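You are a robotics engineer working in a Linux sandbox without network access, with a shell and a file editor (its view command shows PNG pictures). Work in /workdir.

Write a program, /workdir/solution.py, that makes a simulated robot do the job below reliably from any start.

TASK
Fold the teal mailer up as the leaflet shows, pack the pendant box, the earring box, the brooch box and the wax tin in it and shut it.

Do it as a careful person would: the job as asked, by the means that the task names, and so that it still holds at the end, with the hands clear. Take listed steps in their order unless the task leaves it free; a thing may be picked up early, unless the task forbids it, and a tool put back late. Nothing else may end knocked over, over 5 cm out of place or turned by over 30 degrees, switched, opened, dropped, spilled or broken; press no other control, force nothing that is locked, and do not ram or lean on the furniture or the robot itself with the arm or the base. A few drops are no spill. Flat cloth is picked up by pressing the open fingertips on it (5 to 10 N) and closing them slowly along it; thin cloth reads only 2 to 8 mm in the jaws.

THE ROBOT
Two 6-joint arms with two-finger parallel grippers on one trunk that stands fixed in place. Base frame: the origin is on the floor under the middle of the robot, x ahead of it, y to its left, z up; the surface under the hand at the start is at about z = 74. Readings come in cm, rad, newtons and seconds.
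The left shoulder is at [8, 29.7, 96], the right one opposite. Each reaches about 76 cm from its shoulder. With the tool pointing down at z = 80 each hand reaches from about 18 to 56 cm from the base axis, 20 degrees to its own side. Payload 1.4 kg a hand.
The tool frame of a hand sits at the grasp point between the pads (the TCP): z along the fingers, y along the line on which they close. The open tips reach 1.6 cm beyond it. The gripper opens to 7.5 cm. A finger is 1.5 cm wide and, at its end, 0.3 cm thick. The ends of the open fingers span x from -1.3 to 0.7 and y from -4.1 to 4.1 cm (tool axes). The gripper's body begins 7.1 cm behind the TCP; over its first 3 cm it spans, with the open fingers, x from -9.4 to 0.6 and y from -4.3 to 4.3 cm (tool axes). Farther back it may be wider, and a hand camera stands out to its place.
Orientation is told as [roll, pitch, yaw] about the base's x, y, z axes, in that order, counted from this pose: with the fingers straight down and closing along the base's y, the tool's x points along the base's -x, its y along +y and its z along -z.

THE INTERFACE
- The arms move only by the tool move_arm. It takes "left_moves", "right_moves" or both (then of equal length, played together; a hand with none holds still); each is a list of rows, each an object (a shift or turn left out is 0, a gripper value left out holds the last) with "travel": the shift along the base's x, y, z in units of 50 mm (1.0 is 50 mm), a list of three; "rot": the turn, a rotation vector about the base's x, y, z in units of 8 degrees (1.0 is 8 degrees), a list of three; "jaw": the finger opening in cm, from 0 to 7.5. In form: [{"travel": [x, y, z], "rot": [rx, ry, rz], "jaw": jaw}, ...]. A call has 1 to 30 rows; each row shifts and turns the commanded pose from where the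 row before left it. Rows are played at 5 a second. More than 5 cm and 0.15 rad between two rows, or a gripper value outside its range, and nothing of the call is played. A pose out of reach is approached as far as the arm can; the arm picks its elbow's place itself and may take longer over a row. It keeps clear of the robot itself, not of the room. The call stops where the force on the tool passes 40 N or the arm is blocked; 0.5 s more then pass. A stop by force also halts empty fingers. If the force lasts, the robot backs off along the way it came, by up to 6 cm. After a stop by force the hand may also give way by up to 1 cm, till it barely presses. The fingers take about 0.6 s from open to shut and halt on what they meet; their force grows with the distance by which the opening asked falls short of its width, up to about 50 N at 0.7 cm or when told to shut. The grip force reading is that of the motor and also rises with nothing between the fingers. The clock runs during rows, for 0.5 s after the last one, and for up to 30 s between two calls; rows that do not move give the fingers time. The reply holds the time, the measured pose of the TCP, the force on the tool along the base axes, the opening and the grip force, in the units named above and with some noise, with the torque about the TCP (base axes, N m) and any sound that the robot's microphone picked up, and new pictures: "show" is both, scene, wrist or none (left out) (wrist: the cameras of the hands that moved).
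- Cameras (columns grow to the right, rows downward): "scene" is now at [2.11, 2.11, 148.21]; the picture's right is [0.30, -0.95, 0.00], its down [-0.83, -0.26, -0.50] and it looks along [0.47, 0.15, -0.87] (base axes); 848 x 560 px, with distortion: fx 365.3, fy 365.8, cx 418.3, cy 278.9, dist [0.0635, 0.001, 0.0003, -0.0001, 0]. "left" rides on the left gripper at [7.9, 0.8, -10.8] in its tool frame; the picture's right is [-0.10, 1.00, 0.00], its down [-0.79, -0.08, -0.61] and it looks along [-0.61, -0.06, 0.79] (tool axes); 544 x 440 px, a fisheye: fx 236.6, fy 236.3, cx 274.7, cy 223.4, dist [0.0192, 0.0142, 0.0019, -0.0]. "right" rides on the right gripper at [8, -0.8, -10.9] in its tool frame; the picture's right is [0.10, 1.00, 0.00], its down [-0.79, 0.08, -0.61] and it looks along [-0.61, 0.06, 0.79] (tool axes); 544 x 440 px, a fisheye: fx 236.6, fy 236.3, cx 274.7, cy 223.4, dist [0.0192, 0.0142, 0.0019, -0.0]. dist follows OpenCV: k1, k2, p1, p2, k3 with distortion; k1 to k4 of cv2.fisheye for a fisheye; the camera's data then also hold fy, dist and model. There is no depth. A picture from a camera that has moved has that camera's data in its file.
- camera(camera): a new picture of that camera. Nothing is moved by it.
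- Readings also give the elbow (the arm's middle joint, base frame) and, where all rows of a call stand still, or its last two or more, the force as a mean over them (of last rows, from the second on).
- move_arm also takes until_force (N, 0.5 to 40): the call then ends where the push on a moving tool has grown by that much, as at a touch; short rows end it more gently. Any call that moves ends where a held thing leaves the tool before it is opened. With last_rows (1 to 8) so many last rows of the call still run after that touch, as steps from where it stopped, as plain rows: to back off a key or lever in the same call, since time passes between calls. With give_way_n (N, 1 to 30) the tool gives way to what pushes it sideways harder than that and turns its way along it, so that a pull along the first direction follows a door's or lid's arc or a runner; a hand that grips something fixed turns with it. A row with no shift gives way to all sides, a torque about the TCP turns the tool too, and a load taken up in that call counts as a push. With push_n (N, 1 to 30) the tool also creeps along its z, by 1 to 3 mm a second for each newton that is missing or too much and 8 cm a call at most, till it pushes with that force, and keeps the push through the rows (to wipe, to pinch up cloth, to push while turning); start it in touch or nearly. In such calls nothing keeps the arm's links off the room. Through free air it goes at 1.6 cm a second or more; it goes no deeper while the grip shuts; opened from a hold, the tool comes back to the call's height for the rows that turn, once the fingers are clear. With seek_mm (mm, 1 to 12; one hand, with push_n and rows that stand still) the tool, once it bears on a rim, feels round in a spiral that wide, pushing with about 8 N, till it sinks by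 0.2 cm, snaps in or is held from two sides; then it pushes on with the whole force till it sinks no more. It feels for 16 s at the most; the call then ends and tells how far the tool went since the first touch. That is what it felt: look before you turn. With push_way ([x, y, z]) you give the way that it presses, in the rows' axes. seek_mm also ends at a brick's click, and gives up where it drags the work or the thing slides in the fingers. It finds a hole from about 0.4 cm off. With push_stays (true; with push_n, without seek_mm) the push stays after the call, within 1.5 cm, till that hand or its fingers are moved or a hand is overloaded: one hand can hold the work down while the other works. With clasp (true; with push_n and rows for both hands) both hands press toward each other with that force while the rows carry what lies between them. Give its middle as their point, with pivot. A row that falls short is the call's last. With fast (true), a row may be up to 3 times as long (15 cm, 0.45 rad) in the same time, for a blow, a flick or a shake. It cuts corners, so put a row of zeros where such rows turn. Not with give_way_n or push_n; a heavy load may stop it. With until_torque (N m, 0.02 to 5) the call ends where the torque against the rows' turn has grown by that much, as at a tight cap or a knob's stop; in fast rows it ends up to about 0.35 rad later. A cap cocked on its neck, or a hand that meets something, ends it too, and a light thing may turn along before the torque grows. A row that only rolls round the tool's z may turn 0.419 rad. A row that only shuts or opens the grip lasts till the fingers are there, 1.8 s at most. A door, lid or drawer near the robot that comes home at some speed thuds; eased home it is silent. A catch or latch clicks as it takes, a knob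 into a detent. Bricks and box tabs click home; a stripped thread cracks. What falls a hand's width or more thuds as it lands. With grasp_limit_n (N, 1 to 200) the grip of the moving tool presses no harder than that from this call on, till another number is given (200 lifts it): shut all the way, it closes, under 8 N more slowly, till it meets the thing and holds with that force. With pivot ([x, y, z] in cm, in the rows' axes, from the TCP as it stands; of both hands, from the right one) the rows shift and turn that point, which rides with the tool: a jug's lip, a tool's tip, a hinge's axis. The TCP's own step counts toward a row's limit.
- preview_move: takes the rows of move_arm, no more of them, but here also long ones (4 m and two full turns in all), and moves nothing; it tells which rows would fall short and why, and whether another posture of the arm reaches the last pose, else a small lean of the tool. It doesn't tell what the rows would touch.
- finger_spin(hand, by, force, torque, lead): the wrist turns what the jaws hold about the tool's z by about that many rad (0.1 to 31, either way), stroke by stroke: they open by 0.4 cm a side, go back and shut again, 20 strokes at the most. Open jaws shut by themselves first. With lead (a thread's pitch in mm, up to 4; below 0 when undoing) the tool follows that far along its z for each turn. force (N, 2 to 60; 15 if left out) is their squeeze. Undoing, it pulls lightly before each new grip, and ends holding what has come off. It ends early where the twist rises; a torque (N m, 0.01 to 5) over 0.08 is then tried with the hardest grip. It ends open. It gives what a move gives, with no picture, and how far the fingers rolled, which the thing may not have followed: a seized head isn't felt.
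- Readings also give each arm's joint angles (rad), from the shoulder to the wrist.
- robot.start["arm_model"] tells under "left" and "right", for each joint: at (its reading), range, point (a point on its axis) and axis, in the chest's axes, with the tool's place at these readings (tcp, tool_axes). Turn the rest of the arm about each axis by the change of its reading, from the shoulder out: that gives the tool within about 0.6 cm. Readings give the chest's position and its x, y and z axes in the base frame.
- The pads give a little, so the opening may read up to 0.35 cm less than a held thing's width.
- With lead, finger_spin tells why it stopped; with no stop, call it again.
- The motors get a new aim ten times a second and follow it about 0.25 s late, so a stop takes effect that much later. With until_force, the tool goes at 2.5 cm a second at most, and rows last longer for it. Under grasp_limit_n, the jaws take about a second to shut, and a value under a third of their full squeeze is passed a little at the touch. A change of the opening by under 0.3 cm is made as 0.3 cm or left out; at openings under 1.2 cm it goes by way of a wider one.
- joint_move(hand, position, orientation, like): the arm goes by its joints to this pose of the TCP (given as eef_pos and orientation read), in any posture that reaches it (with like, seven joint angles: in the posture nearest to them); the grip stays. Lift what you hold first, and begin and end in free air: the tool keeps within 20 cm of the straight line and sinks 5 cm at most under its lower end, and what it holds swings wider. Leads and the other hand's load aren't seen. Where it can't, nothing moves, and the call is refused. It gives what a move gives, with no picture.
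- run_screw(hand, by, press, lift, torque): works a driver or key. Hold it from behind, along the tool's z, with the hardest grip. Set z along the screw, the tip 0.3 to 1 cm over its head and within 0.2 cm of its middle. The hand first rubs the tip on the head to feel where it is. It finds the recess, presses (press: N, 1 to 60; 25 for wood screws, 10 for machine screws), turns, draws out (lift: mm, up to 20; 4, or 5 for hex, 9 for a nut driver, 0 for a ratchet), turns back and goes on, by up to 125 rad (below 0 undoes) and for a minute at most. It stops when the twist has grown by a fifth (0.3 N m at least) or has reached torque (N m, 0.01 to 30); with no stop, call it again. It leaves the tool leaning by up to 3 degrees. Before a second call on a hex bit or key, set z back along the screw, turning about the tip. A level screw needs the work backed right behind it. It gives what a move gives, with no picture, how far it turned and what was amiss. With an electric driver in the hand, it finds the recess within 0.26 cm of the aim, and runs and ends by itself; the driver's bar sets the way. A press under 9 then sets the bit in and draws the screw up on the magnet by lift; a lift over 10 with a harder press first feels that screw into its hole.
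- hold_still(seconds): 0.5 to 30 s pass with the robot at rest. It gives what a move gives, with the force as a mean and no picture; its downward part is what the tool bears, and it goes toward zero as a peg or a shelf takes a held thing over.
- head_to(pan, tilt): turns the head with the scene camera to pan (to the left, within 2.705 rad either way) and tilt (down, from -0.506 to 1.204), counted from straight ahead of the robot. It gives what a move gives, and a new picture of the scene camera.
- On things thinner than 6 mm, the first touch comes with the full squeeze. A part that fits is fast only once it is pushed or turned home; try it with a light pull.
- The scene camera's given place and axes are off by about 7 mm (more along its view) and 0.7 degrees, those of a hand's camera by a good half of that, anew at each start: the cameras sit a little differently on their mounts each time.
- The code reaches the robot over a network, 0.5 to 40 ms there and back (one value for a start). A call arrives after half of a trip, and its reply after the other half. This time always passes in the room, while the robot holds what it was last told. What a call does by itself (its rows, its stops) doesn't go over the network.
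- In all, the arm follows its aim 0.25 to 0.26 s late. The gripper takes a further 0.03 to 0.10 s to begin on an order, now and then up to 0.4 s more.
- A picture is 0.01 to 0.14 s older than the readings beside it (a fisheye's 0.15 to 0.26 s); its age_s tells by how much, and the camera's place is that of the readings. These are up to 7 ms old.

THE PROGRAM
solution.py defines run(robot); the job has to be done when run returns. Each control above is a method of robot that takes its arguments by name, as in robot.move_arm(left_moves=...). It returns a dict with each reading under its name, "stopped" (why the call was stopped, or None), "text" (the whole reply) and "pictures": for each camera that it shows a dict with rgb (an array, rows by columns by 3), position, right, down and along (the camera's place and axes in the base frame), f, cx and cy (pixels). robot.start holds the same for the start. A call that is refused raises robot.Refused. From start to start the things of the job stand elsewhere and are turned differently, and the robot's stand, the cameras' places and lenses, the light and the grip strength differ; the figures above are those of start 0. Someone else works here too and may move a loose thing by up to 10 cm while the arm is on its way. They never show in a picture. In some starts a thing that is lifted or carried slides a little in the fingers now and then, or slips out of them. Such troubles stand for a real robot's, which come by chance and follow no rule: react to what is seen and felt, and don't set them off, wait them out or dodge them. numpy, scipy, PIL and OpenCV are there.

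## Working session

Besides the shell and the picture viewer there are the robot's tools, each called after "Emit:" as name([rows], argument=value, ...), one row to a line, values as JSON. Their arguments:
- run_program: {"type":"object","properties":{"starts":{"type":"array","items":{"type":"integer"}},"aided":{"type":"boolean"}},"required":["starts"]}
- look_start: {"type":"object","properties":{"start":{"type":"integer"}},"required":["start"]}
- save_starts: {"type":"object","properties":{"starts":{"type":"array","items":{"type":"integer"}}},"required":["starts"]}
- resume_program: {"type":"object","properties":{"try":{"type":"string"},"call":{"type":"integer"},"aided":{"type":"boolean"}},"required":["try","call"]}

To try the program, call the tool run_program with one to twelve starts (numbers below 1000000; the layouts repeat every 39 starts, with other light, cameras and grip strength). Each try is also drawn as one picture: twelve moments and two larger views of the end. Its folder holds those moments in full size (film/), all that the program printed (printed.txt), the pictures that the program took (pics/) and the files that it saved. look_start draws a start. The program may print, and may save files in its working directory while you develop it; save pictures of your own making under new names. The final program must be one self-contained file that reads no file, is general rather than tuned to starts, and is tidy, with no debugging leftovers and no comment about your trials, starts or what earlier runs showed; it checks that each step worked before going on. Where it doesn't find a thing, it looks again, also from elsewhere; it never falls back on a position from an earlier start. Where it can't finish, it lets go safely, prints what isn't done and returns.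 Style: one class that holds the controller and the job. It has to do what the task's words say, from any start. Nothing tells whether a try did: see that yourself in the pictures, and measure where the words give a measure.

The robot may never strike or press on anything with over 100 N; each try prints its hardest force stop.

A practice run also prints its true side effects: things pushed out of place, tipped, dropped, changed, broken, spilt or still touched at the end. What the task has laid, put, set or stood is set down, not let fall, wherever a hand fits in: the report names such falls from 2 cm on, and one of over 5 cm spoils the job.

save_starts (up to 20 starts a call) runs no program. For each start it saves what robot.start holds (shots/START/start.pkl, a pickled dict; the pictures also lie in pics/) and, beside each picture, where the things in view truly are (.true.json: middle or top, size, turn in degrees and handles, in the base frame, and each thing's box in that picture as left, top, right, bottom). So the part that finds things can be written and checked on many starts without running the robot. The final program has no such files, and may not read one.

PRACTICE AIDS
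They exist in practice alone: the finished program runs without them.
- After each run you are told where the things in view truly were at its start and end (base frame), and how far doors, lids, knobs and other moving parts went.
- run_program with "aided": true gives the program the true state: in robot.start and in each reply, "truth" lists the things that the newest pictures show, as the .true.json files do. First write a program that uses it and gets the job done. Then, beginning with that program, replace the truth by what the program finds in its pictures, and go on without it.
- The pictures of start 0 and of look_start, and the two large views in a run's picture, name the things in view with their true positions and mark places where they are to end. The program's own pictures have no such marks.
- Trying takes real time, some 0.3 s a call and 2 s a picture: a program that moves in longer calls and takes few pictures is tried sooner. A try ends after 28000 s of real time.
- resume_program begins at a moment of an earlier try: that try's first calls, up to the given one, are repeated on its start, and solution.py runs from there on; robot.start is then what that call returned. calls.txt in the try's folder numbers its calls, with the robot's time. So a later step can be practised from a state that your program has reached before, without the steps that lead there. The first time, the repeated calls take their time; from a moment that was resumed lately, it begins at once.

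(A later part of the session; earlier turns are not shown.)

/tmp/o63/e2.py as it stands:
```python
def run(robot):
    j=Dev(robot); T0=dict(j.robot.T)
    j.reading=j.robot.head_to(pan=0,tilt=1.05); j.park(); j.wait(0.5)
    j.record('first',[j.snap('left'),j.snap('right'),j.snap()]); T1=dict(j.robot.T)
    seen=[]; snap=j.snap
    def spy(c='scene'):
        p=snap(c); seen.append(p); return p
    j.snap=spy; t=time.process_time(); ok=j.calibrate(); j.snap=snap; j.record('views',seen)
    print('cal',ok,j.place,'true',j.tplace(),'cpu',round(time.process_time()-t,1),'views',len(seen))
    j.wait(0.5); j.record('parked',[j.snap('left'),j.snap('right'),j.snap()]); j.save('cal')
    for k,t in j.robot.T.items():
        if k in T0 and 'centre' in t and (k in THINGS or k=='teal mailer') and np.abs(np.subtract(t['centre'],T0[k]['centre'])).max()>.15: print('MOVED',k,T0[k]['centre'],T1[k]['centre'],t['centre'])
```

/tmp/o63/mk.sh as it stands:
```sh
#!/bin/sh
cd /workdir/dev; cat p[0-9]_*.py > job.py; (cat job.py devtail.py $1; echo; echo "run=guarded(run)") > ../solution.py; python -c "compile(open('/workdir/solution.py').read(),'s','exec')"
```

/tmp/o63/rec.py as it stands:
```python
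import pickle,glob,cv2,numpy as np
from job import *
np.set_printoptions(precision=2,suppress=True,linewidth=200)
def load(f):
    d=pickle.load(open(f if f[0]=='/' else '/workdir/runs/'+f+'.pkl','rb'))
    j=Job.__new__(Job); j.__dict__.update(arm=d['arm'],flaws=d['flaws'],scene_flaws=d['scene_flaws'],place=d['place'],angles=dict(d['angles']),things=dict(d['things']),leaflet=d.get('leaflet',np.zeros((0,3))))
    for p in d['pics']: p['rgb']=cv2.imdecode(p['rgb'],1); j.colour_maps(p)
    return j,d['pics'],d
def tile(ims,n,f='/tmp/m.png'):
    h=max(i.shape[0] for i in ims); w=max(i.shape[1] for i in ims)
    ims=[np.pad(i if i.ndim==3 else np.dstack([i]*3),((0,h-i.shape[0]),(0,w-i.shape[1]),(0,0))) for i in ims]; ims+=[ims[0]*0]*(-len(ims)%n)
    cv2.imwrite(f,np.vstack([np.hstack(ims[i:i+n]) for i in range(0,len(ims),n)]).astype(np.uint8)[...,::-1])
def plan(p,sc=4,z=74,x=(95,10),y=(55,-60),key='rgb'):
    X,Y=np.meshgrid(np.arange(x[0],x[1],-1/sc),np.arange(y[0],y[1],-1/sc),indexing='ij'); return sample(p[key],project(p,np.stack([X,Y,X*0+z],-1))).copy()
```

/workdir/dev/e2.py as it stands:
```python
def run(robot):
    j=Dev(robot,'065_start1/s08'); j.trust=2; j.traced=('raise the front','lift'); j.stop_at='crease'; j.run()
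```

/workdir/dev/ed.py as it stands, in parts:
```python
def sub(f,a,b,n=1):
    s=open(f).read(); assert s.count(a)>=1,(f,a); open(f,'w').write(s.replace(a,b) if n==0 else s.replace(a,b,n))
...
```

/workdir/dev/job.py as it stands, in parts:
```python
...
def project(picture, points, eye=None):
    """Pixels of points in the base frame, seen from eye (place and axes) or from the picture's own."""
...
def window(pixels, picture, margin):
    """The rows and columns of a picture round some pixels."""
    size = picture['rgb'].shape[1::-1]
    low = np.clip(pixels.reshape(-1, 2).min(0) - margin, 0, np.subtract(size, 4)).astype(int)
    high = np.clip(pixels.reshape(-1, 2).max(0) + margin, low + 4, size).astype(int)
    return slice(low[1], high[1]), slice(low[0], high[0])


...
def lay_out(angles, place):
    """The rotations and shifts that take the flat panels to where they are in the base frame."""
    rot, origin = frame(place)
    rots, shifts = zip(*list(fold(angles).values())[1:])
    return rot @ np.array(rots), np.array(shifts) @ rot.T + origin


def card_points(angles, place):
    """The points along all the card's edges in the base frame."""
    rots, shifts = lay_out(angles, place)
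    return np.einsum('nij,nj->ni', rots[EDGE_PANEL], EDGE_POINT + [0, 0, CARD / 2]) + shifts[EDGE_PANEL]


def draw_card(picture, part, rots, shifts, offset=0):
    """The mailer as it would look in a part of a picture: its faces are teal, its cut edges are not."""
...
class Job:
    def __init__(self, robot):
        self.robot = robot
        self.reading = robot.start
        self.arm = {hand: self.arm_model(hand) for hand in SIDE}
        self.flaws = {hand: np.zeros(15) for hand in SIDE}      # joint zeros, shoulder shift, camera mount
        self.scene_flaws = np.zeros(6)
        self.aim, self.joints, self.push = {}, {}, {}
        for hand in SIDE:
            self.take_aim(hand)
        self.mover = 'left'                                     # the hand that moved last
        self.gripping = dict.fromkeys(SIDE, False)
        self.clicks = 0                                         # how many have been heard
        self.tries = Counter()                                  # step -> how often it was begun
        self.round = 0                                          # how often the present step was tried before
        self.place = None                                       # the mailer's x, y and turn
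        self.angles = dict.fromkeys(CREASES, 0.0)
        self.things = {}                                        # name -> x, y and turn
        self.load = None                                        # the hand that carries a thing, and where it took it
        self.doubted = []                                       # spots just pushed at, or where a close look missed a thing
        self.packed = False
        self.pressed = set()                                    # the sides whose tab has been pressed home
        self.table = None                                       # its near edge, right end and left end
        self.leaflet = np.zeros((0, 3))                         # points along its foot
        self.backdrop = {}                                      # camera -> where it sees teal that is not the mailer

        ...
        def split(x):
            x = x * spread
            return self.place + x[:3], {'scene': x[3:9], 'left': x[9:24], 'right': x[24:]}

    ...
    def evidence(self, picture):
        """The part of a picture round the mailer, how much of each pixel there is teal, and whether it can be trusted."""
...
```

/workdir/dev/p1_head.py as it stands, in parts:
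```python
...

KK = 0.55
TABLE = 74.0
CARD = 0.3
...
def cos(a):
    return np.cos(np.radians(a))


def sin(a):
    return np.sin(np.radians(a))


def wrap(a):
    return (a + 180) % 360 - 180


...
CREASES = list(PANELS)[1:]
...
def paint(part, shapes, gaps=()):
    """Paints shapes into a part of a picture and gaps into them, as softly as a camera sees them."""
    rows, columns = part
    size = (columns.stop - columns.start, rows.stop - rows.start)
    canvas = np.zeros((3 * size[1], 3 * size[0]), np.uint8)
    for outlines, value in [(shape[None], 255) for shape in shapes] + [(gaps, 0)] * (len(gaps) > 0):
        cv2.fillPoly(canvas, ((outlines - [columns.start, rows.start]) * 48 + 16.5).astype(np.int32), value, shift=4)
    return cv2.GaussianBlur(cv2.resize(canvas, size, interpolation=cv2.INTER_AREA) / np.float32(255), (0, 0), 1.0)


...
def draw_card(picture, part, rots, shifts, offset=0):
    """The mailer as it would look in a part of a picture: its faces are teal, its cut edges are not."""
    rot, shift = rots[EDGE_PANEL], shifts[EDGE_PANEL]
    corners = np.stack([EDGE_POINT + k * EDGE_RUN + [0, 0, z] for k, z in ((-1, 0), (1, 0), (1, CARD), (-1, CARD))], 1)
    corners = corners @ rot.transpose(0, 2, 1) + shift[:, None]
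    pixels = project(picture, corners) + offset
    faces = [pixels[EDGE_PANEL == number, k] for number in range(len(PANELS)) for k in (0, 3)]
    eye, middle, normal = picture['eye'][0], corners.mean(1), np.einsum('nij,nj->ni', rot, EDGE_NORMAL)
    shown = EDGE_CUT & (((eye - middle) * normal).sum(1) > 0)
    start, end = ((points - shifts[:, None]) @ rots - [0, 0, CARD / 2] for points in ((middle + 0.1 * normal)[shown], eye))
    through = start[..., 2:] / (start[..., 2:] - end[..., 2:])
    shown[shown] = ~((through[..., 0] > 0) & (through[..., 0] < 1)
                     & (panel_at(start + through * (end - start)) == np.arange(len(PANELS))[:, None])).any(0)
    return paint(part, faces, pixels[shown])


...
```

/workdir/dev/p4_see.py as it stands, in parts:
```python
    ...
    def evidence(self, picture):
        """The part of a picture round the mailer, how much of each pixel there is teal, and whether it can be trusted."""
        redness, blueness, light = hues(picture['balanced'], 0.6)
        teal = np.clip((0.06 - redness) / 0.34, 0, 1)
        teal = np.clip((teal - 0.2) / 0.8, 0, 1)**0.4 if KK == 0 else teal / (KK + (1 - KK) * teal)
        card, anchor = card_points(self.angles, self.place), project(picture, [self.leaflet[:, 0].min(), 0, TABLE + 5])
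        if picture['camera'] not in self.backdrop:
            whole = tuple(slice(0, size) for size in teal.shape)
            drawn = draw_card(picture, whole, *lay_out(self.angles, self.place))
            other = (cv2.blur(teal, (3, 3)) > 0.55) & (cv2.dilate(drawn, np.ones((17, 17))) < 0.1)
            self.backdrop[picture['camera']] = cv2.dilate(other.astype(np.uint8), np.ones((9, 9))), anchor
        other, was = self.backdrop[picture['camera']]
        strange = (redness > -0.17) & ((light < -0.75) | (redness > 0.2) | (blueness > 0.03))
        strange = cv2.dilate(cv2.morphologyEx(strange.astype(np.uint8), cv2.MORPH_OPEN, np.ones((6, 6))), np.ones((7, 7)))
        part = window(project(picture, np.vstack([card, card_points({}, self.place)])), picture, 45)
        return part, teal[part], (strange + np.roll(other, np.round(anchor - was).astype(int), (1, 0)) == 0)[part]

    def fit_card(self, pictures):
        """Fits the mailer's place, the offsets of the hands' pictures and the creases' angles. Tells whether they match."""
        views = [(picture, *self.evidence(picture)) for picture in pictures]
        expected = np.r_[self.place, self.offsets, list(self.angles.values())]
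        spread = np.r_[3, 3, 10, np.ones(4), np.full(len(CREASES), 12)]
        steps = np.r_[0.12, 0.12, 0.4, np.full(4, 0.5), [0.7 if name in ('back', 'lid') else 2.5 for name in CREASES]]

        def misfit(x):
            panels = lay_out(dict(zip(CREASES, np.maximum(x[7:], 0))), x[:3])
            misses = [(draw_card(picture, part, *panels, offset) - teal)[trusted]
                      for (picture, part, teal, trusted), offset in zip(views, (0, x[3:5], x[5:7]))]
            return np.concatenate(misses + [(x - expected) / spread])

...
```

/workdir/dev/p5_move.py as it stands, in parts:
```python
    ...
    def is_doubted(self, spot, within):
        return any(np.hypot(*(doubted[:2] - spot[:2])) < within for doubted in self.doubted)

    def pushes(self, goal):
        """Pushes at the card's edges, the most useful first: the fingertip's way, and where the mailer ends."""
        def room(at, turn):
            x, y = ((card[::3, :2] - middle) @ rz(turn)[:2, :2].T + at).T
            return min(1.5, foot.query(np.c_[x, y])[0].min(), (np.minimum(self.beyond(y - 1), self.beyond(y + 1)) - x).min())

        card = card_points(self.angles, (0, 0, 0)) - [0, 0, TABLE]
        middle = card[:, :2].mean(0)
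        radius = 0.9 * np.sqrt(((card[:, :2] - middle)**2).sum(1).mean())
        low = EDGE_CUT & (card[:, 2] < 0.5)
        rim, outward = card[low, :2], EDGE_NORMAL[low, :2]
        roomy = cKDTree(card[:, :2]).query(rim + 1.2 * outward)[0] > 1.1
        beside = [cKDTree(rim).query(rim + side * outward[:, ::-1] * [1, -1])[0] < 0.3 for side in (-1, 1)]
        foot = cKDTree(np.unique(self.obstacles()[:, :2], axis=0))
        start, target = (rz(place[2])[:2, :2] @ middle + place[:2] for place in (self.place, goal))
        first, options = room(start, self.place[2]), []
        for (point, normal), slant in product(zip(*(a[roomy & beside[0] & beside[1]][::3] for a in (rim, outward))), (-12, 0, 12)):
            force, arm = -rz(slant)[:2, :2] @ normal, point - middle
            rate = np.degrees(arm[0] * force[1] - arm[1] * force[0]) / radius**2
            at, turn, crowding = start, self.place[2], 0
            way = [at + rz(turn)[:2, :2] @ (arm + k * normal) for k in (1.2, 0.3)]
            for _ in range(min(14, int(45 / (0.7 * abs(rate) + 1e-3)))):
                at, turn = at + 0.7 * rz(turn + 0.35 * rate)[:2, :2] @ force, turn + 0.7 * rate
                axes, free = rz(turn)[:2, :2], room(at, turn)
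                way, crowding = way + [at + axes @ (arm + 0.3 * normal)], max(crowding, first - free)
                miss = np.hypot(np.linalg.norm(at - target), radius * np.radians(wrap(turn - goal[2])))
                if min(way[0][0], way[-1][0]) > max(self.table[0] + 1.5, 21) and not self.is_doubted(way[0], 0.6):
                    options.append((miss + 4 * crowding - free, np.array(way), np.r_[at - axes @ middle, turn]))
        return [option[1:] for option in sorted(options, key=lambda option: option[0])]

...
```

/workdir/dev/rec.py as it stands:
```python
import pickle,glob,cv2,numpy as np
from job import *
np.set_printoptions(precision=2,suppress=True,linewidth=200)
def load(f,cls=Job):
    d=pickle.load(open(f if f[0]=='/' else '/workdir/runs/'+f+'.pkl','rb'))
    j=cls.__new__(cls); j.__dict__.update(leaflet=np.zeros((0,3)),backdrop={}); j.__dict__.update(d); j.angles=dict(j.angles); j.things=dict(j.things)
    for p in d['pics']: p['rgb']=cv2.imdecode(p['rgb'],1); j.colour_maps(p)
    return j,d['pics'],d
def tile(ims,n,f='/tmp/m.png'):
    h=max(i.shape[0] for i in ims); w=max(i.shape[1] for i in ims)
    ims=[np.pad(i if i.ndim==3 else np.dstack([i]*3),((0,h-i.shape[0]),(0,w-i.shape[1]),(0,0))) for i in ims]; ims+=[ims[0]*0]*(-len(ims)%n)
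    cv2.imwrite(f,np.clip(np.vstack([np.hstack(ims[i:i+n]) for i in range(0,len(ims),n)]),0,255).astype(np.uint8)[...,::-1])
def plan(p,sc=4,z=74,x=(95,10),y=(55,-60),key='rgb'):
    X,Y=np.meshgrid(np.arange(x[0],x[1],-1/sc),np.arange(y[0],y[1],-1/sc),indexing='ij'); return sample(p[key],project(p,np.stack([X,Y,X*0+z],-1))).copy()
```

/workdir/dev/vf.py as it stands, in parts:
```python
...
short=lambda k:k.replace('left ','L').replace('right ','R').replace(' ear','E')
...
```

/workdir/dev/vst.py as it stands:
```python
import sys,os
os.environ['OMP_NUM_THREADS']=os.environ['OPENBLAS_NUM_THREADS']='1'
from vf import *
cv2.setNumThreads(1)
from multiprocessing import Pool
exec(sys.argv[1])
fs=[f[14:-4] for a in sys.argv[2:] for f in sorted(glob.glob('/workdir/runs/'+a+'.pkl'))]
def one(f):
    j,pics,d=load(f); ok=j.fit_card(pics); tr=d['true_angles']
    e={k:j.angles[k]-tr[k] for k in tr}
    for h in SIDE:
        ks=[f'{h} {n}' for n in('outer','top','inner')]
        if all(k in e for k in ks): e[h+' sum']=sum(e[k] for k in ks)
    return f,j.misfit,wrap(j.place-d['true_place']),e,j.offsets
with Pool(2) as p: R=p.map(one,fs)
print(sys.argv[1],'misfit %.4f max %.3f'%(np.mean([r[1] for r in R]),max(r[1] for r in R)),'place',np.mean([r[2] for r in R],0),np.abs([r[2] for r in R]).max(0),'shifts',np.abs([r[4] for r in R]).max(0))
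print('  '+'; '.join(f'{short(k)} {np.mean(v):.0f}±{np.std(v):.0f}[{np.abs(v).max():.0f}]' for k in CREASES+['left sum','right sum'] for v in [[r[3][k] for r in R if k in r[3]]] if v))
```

View /tmp/m.png

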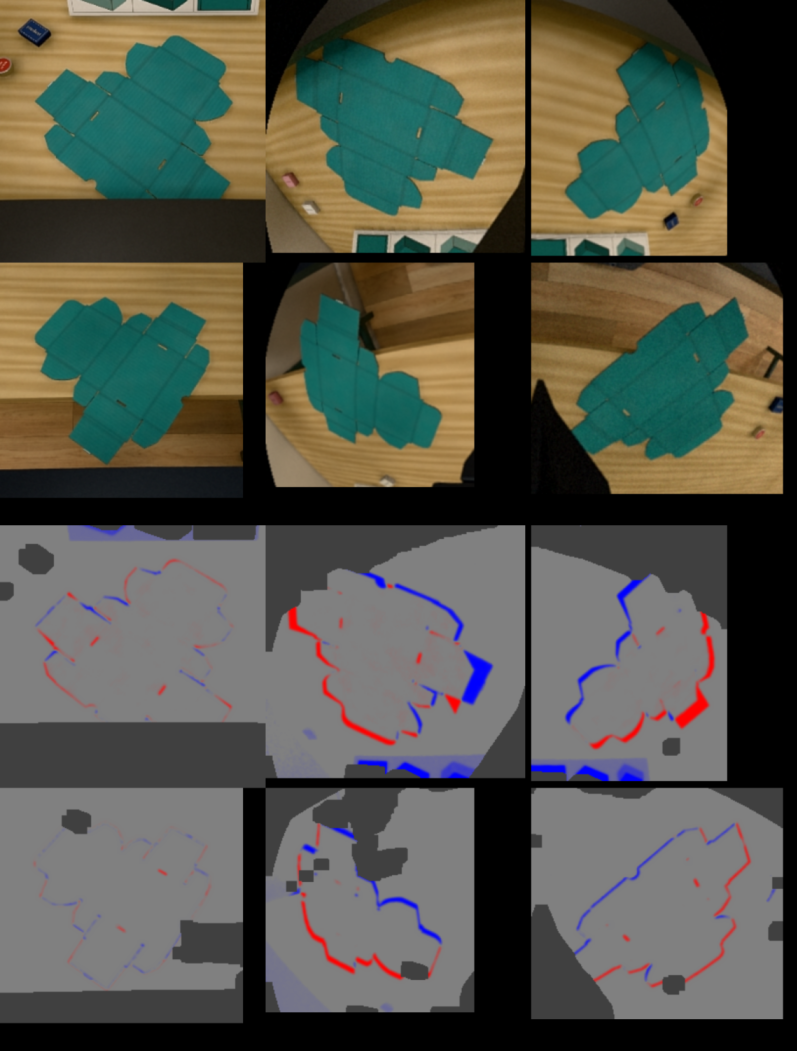

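```bash
cd /workdir/dev; grep -n "self.backdrop = " p*.py; python - <<'E'
from ed import *
import glob
f=[f for f in glob.glob('p[0-9]*.py') if 'self.backdrop = {} ' in open(f).read()][0]
sub(f,'''        self.backdrop = {} ''','''        self.offsets = np.zeros(4)                              # of the parked hands' pictures, in pixels
        self.backdrop = {} ''')
sub('p5_move.py','''                if min(way[0][0], way[-1][0]) > max(self.table[0] + 1.5, 21) and not self.is_doubted(way[0], 0.6):''',
'''                if (min(way[0][0], way[-1][0]) > max(self.table[0] + 1.5, 21) and at[0] > min(self.table[0] + 8, start[0])
                        and not self.is_doubted(way[0], 0.6)):''')
sub('rec.py','''    return j,d['pics'],d''','''    if 'offsets' not in d or any(not isinstance(v,tuple) for v in d['backdrop'].values()):
        j.offsets=np.zeros(4); j.backdrop={}
        run=f.split('/')[0].replace('066','065')
        if 'rec' in f and 'rec00' not in f: j0,p0,_=load(run+'/rec00'); [j0.evidence(p) for p in p0]; j.backdrop=j0.backdrop
        if not len(j.leaflet): j.leaflet=np.array([[75,0,74.]])
    return j,d['pics'],d''')
E
./mk.sh e2.py
S="063_start33/rec[0-3][03] 066_start1/rec1[05] 065_start10/rec[012]2 065_start34/rec[012]7 063_start12/rec[012]5"
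for k in 0.55 0.45; do python vst.py "job.KK=$k" $S 2>&1 | tail -3; done;  python vf.py 065_start10/rec22 063_start12/rec25 2>&1 | tail -3; python - <<'E'
import cv2
im=cv2.imread('/tmp/m.png'); print(im.shape); cv2.imwrite('/tmp/m.png',cv2.resize(im,None,fx=.7,fy=.7,interpolation=cv2.INTER_AREA))
E
```

```text
p2_arm.py:25:        self.backdrop = {}                                      # camera -> where it sees teal that is not the mailer
job.KK=0.55 misfit 0.0120 max 0.029 place [ 0.02 -0.01 -0.06] [0.27 0.11 0.26] shifts [1.25 4.93 1.54 3.85]
  front -0±0[0]; back 0±0[0]; lid 0±0[0]; tuck -0±0[0]; LfrontE -0±0[1]; RfrontE 0±1[4]; LbackE 0±0[0]; RbackE 0±1[2]; Louter -0±1[4]; Router -0±1[2]; Ltop 0±3[8]; Rtop -0±2[10]; Linner 0±3[8]; Rinner 0±3[11]; Lwing 1±1[2]; Rwing 1±1[1]; Lsum 1±3[8]; Rsum -0±1[2]
job.KK=0.45 misfit 0.0126 max 0.026 place [ 0.01 -0.01 -0.06] [0.24 0.1  0.3 ] shifts [1.3  4.87 1.56 3.77]
  front 0±0[1]; back 0±0[0]; lid 0±0[0]; tuck -0±0[0]; LfrontE -0±1[2]; RfrontE -0±1[2]; LbackE 0±0[0]; RbackE 0±1[1]; Louter -0±1[4]; Router -0±0[1]; Ltop 0±2[7]; Rtop -0±1[4]; Linner -0±3[9]; Rinner 0±3[11]; Lwing 0±1[2]; Rwing 1±1[1]; Lsum -0±2[5]; Rsum 0±2[7]
065 10/rec22 ok 0.029 8s [ 0.2  0.  -0.1] [ 0.3 -1.4  0.1 -1.8]  | 
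063 12/rec25 ok 0.019 7s [ 0.3 -0.  -0. ] [ 0.4 -1.3 -0.3 -3.7] Ltop 99/93 | 
(2096, 1764, 3)
```

View /tmp/m.png

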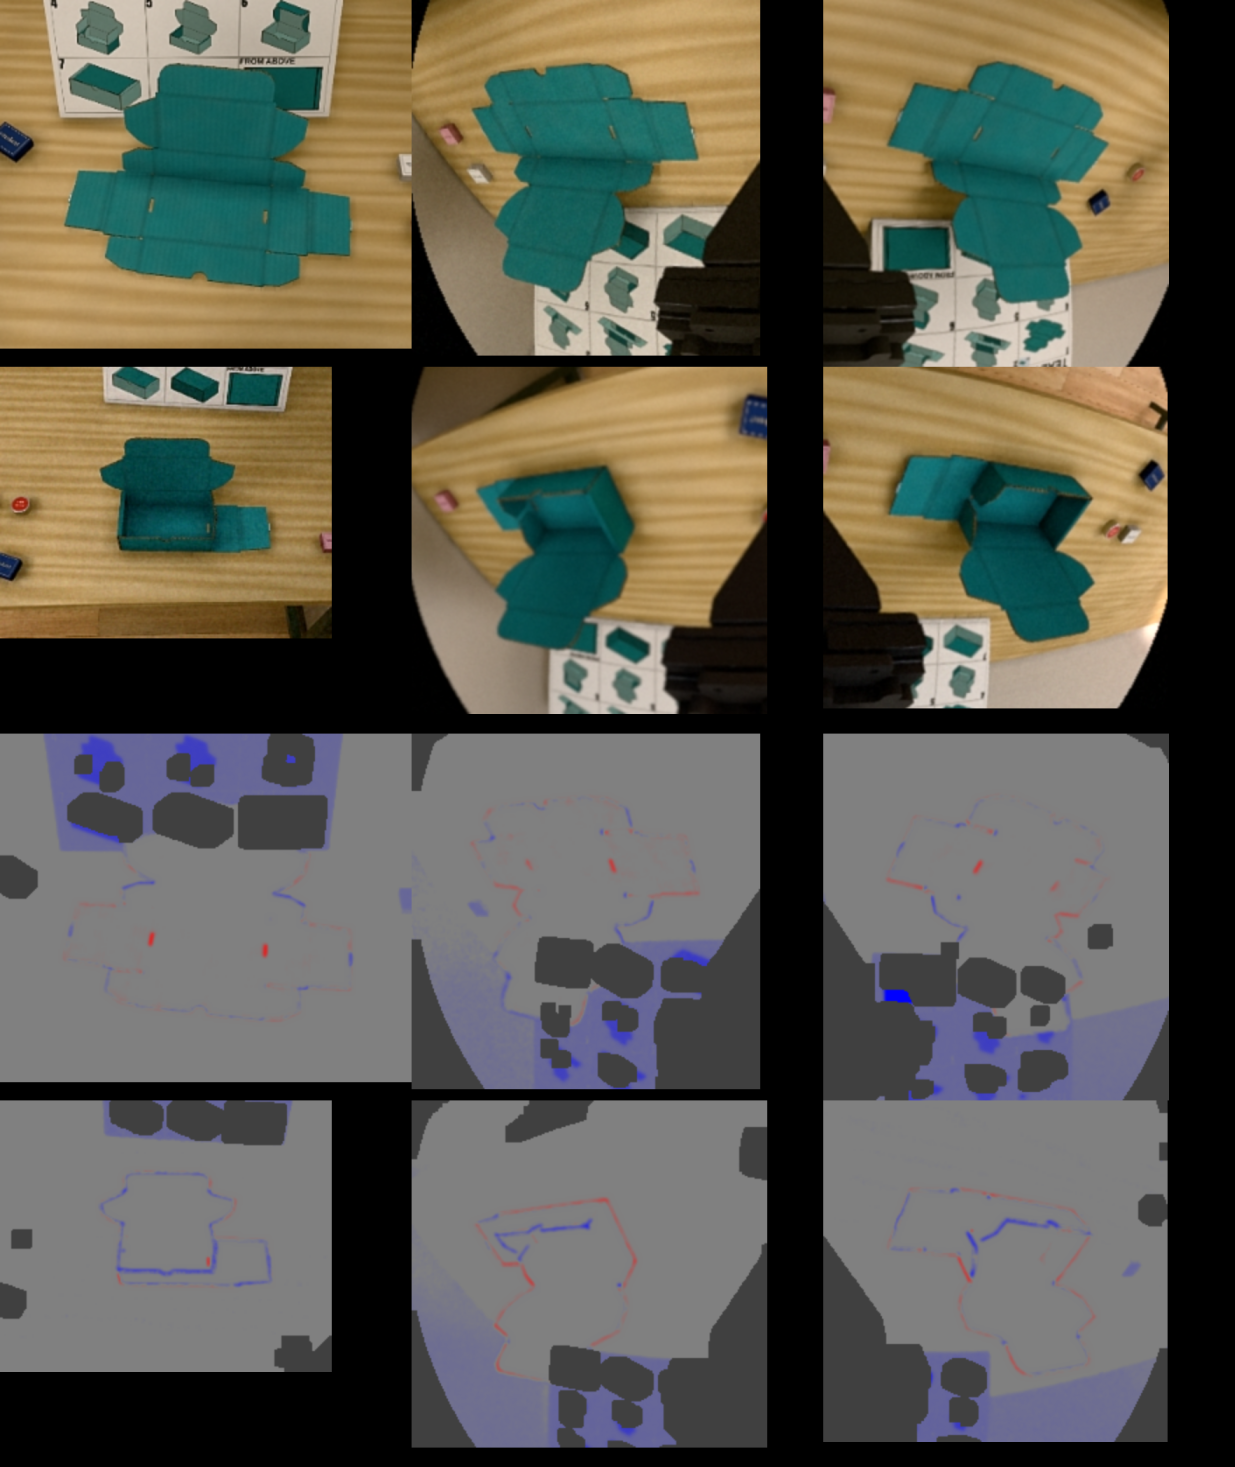

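```bash
cd /workdir/dev; python - <<'E'
from ed import *
sub('p4_see.py','''        teal = np.clip((teal - 0.2) / 0.8, 0, 1)**0.4 if KK == 0 else teal / (KK + (1 - KK) * teal)
''','''        teal = 2 * teal / (1 + teal)        # the card is half as bright as the table, and so shows less in a mixed pixel
''')
sub('p1_head.py','KK = 0.55\n','')
sub('p1_head.py','[(gaps, 0)]','[(gaps, 110)]')
sub('p1_head.py','"""Paints shapes into a part of a picture and gaps into them, as softly as a camera sees them."""','"""Paints shapes into a part of a picture and paler streaks over them, as softly as a camera sees them."""')
sub('p1_head.py','gaps','streaks',0)
sub('p1_head.py','its faces are teal, its cut edges are not.','its faces are teal, its cut edges only half so.')
E
./mk.sh e2.py
cat > vp.py <<'E'
import sys,os
os.environ['OMP_NUM_THREADS']=os.environ['OPENBLAS_NUM_THREADS']='1'
from vf import *
cv2.setNumThreads(1)
from multiprocessing import Pool
def one(a):
    run,n,mode=a
    j,pics,d=load(f'{run}/rec{n:02}'); tr=d['true_angles']; base=dict(j.angles)
    if mode in(-1,1):
        e=pickle.load(open(f'/workdir/runs/{run}/rec{n+mode:02}.pkl','rb')); j.angles=dict(e['angles'])
    elif mode:
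        r=np.random.default_rng(n+mode); a=r.uniform(0,6.28); j.place=j.place+[10*np.cos(a),10*np.sin(a),r.uniform(-20,20)]
    t=time.process_time()
    for k in range(3):
        if (ok:=j.fit_card(pics)): break
    bad=[f'{short(k)} {j.angles[k]:.0f}/{tr[k]:.0f}' for k in tr if abs(tr[k]-j.angles[k])>(12 if k.endswith(('top','inner')) else 5)]
    bad+=[f'{short(k)} {j.angles[k]:.0f}?{base[k]:.0f}' for k in CREASES if k not in tr and abs(base[k]-j.angles[k])>12]
    e=wrap(j.place-d['true_place'])
    return f'{run[-7:]} {n} {mode} {ok} x{k+1} {j.misfit:.3f} {time.process_time()-t:.0f}s '+(str(e.round(1)) if (np.abs(e)>[.4,.4,1]).any() else '')+' '+', '.join(bad)
if __name__=='__main__':
    with Pool(2) as p:
        for o in p.imap(one,eval(sys.argv[1])): print(o,flush=True)
E
python vp.py "[('063_start33',n,m) for n in (11,12,14,15,17,21,23,24,31,32) for m in (-1,)]+[('063_start33',n-1,1) for n in (11,12,14,15,17,21,23,24,31,32)]+[('063_start33',n,m) for n in (3,13,19,25,35) for m in (2,3)]"
```

```text
start33 11 -1 True x1 0.006 5s  front 24?12
start33 12 -1 True x1 0.006 6s  front 24?12
start33 14 -1 True x1 0.013 8s  
start33 15 -1 True x1 0.014 6s  LfrontE 0/-5
start33 17 -1 True x1 0.014 9s  LfrontE 1/80
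start33 21 -1 True x1 0.017 6s  
start33 23 -1 True x1 0.016 6s  Ltop 31/51, Linner 33/8
start33 24 -1 True x1 0.016 9s  Linner 36/98
start33 31 -1 True x1 0.015 6s  Rtop 38/51, Rinner 24/8
start33 32 -1 True x1 0.016 9s  RfrontE 84/89, RbackE 96/89, Rinner 36/97
start33 10 1 True x1 0.006 5s  front 25?12
start33 11 1 True x1 0.013 6s  front 25?12
start33 13 1 True x1 0.011 6s  front 24?12
start33 14 1 True x1 0.014 6s  
start33 16 1 True x1 0.014 6s  LfrontE 99/-5
start33 20 1 True x1 0.014 8s  
start33 22 1 True x1 0.016 6s  Louter 41/46, Ltop 21/1, Linner 0/12
start33 23 1 True x1 0.016 8s  Ltop 35/51, Linner 30/8
start33 30 1 True x1 0.016 6s  Rtop 22/8
start33 31 1 True x1 0.016 8s  Rtop 30/51, Rinner 34/8
start33 3 2 True x1 0.009 5s  
start33 3 3 True x1 0.005 5s  
start33 13 2 True x1 0.010 6s  
start33 13 3 True x1 0.006 6s  
start33 19 2 True x1 0.016 6s  
start33 19 3 True x1 0.010 7s  
start33 25 2 True x1 0.012 6s  Linner 98/85
start33 25 3 True x1 0.019 6s  Linner 97/85
start33 35 2 True x1 0.013 6s  
start33 35 3 True x1 0.006 6s  
```

```bash
cd /workdir/dev; cat > v9.py <<'E'
from vf import *
ims=[]
for f in ('063_start33/rec16','063_start33/rec17'):
    j,pics,d=load(f); j.fit_card(pics)
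    views=[(p,*j.evidence(p)) for p in pics]
    for p,part,teal,tr in views:
        w=window(project(p,card_points(j.angles,j.place)),p,5)
        full=np.zeros(p['rgb'].shape[:2]); full[part]=teal
        ims+=[cv2.resize(x.astype(np.float32),None,fx=2.5,fy=2.5,interpolation=cv2.INTER_CUBIC) for x in(p['balanced'][w]*1.5,np.dstack([full[w]*255]*3))]
    for ear in ('left front ear','left back ear','right front ear','right back ear'):
        rows=[]
        for a in (0,20,40,60,80,100):
            pan=lay_out({**j.angles,ear:a},j.place)
            rows.append([(((draw_card(p,part,*pan,o)-teal)[tr])**2).sum() for (p,part,teal,tr),o in zip(views,(0,j.offsets[:2],j.offsets[2:]))])
        rows=np.array(rows); print(f[-5:],ear,round(j.angles[ear]),d['true_angles'].get(ear),(rows-rows.min(0)).T.round().astype(int).tolist())
tile(ims[0::2][:3]+ims[1::2][:3]+ims[0::2][3:],3)
E
python v9.py
```

```text
rec16 left front ear 0 -5.0 [[0, 7, 8, 8, 9, 2], [0, 14, 8, 10, 9, 9], [0, 1, 2, 2, 3, 3]]
rec16 left back ear 81 None [[242, 192, 121, 53, 0, 33], [360, 218, 69, 12, 0, 8], [40, 41, 47, 28, 0, 19]]
rec16 right front ear 0 -5.0 [[0, 6, 6, 6, 7, 1], [0, 1, 1, 1, 2, 2], [0, 13, 7, 9, 8, 7]]
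rec16 right back ear 0 None [[0, 35, 104, 180, 243, 291], [0, 42, 60, 50, 33, 32], [0, 107, 261, 340, 340, 341]]
rec17 left front ear 80 80.1 [[9, 9, 8, 7, 0, 1], [12, 10, 6, 5, 0, 3], [2, 1, 1, 0, 0, 1]]
rec17 left back ear 81 None [[246, 194, 122, 54, 0, 34], [358, 214, 65, 11, 0, 7], [42, 40, 44, 26, 0, 23]]
rec17 right front ear 0 -5.0 [[0, 6, 6, 6, 7, 0], [0, 1, 1, 1, 2, 2], [0, 10, 5, 7, 6, 5]]
rec17 right back ear 0 None [[0, 35, 106, 180, 243, 292], [0, 42, 58, 49, 33, 32], [0, 107, 262, 342, 340, 341]]
```

View /tmp/m.png

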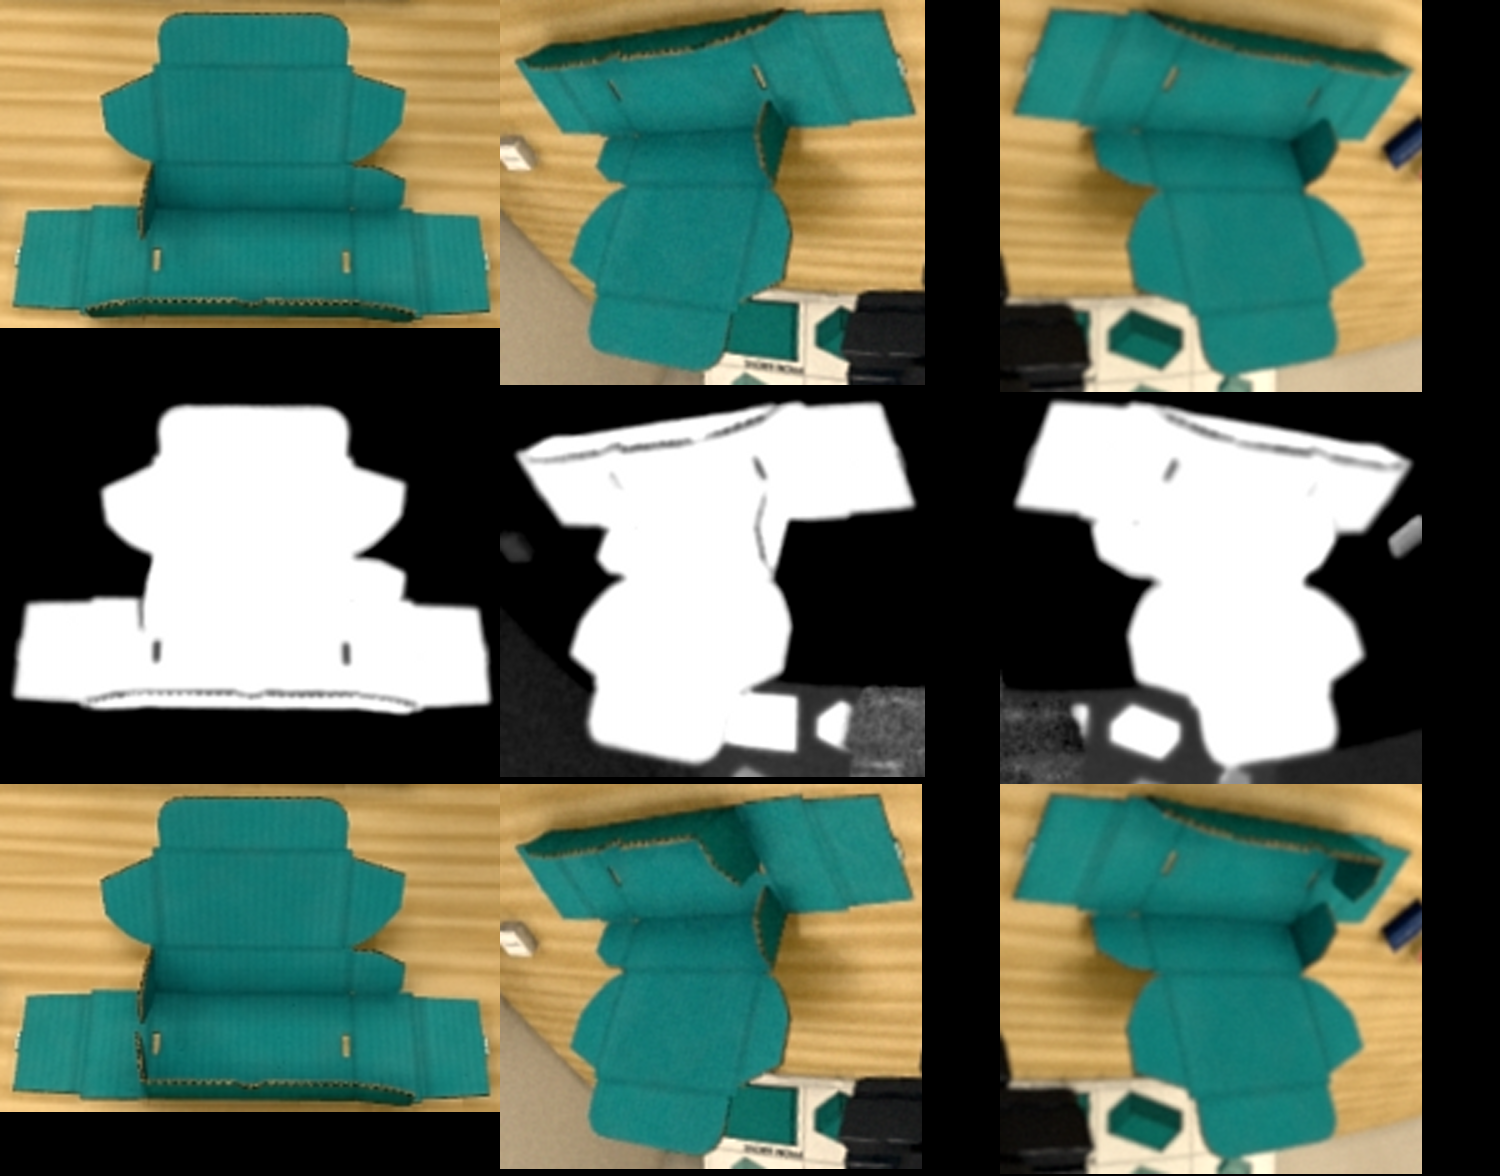

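```bash
cd /workdir/dev; python - <<'E'
from ed import *
sub('p4_see.py','''        card, anchor =''','''        lines = cv2.morphologyEx(redness, cv2.MORPH_TOPHAT, np.ones((5, 5)))
        lines = np.clip((lines - 1.5 * np.median(np.r_[lines[teal > 0.9], 0])) / LS, 0, 0.7)
        teal = np.minimum(teal, 1 - lines)
        card, anchor =''')
sub('p1_head.py','TABLE = 74.0','LS = 0.25\nTABLE = 74.0')
sub('p1_head.py','[(streaks, 110)]','[(streaks, 0)]')
sub('p4_see.py','[(x - expected) / spread]','[3 * np.tanh((x - expected) / spread)]')
sub('p4_see.py','np.r_[3, 3, 10, np.ones(4), np.full(len(CREASES), 12)]','np.r_[9, 9, 30, np.full(4, 3), np.full(len(CREASES), 30)]')
E
./mk.sh e2.py; sed -i "s/for f in ('063_start33\/rec16','063_start33\/rec17')/for f in sys.argv[1:]/; s/('left front ear','left back ear','right front ear','right back ear')/('left front ear','right front ear')/" v9.py;  python v9.py 063_start33/rec16 066_start1/rec12; python - <<'E'
import cv2
im=cv2.imread('/tmp/m.png'); cv2.imwrite('/tmp/m.png',im[:im.shape[0]*2//3])
E
```

```text
rec16 left front ear 0 -5.0 [[0, 22, 25, 25, 26, 15], [0, 44, 31, 32, 31, 29], [0, 3, 5, 6, 7, 7]]
rec16 right front ear 0 -5.0 [[0, 23, 26, 26, 27, 15], [0, 2, 4, 5, 5, 6], [0, 33, 17, 20, 19, 17]]
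rec12 left front ear 77 77.6 [[34, 28, 26, 22, 0, 14], [52, 48, 34, 22, 0, 23], [6, 5, 3, 0, 1, 6]]
rec12 right front ear 0 0.3 [[0, 15, 14, 17, 16, 0], [0, 2, 4, 4, 5, 6], [0, 53, 43, 42, 39, 39]]
```

View /tmp/m.png

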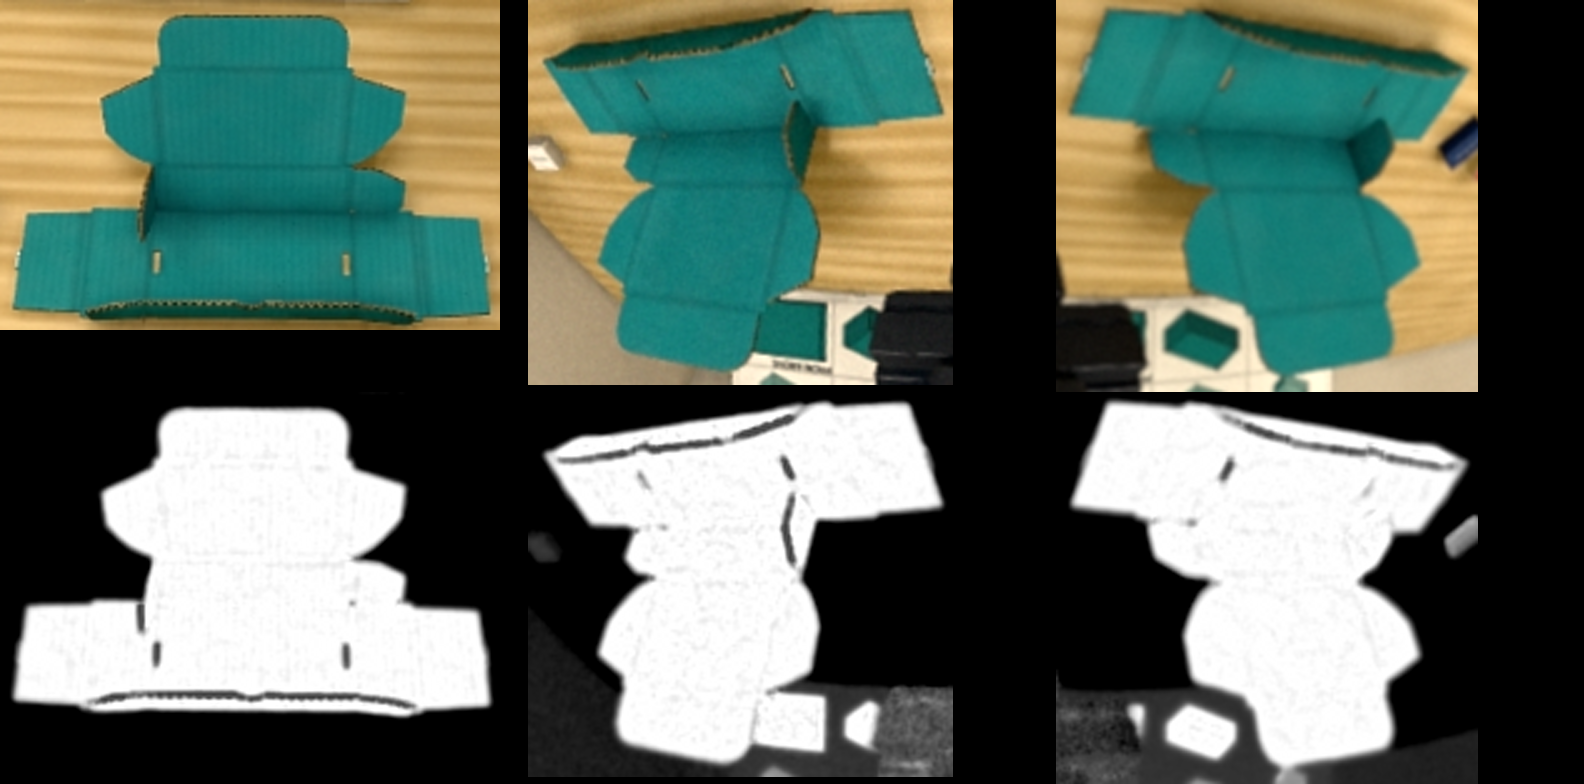

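```bash
cd /workdir/dev; python vp.py "[('063_start33',n,m) for n in (15,17,19,23,24,31,32) for m in (-1,)]+[('063_start33',n-1,1) for n in (15,17,19,23,24,31,32)]+[('063_start12',n,m) for n in range(14,26) for m in (0,)]+[('063_start33',n,m) for n in (19,25,35) for m in (2,)]"; S="063_start33/rec[0-3][03] 066_start1/rec1[05] 065_start10/rec[012]2 065_start34/rec[012]7 063_start12/rec[012]5"; python vst.py "" $S
```

```text
start33 15 -1 True x1 0.016 6s  
start33 17 -1 True x1 0.015 7s  
start33 19 -1 True x1 0.016 7s  
start33 23 -1 True x1 0.018 7s  Ltop 18/51, Linner 42/8
start33 24 -1 True x1 0.023 9s  LfrontE 0/89, RfrontE 86/78, Ltop 95/81, Linner 5/98, front 62?90
start33 31 -1 True x1 0.016 9s  Rtop 8/51, Rinner 52/8
start33 32 -1 True x1 0.017 9s  Rtop 96/82, Rinner 36/97
start33 14 1 True x1 0.015 6s  
start33 16 1 True x1 0.016 6s  
start33 18 1 True x1 0.016 6s  
start33 22 1 True x1 0.017 6s  Ltop 15/1
start33 23 1 True x1 0.024 9s  Ltop 14/51, Linner 47/8, front 61?78
start33 30 1 True x1 0.017 6s  
start33 31 1 True x1 0.016 9s  Rtop 4/51, Rinner 55/8
start12 14 0 True x1 0.019 6s  
start12 15 0 True x1 0.019 7s  
start12 16 0 True x1 0.021 6s  
start12 17 0 True x1 0.021 6s  
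start12 18 0 True x1 0.017 6s  Linner 84/99
start12 19 0 True x1 0.018 6s  
start12 20 0 True x1 0.018 6s  Linner 100/86
start12 21 0 True x1 0.018 6s  
start12 22 0 True x1 0.018 6s  
start12 23 0 True x1 0.018 6s  
start12 24 0 True x1 0.018 6s  
start12 25 0 True x1 0.018 6s  
start33 19 2 True x1 0.017 5s  
start33 25 2 True x1 0.013 7s  Linner 98/85
start33 35 2 True x1 0.015 6s  
 misfit 0.0126 max 0.031 place [ 0.02 -0.01 -0.05] [0.27 0.11 0.27] shifts [1.25 5.06 1.5  3.88]
  front -0±0[1]; back 0±0[0]; lid 0±0[0]; tuck -0±0[0]; LfrontE -0±1[2]; RfrontE -0±1[1]; LbackE 0±0[0]; RbackE 0±1[1]; Louter -0±1[4]; Router -0±0[1]; Ltop 0±2[6]; Rtop -0±1[3]; Linner 1±2[7]; Rinner 0±2[10]; Lwing 0±1[1]; Rwing 1±1[1]; Lsum 1±2[7]; Rsum 0±2[7]
```

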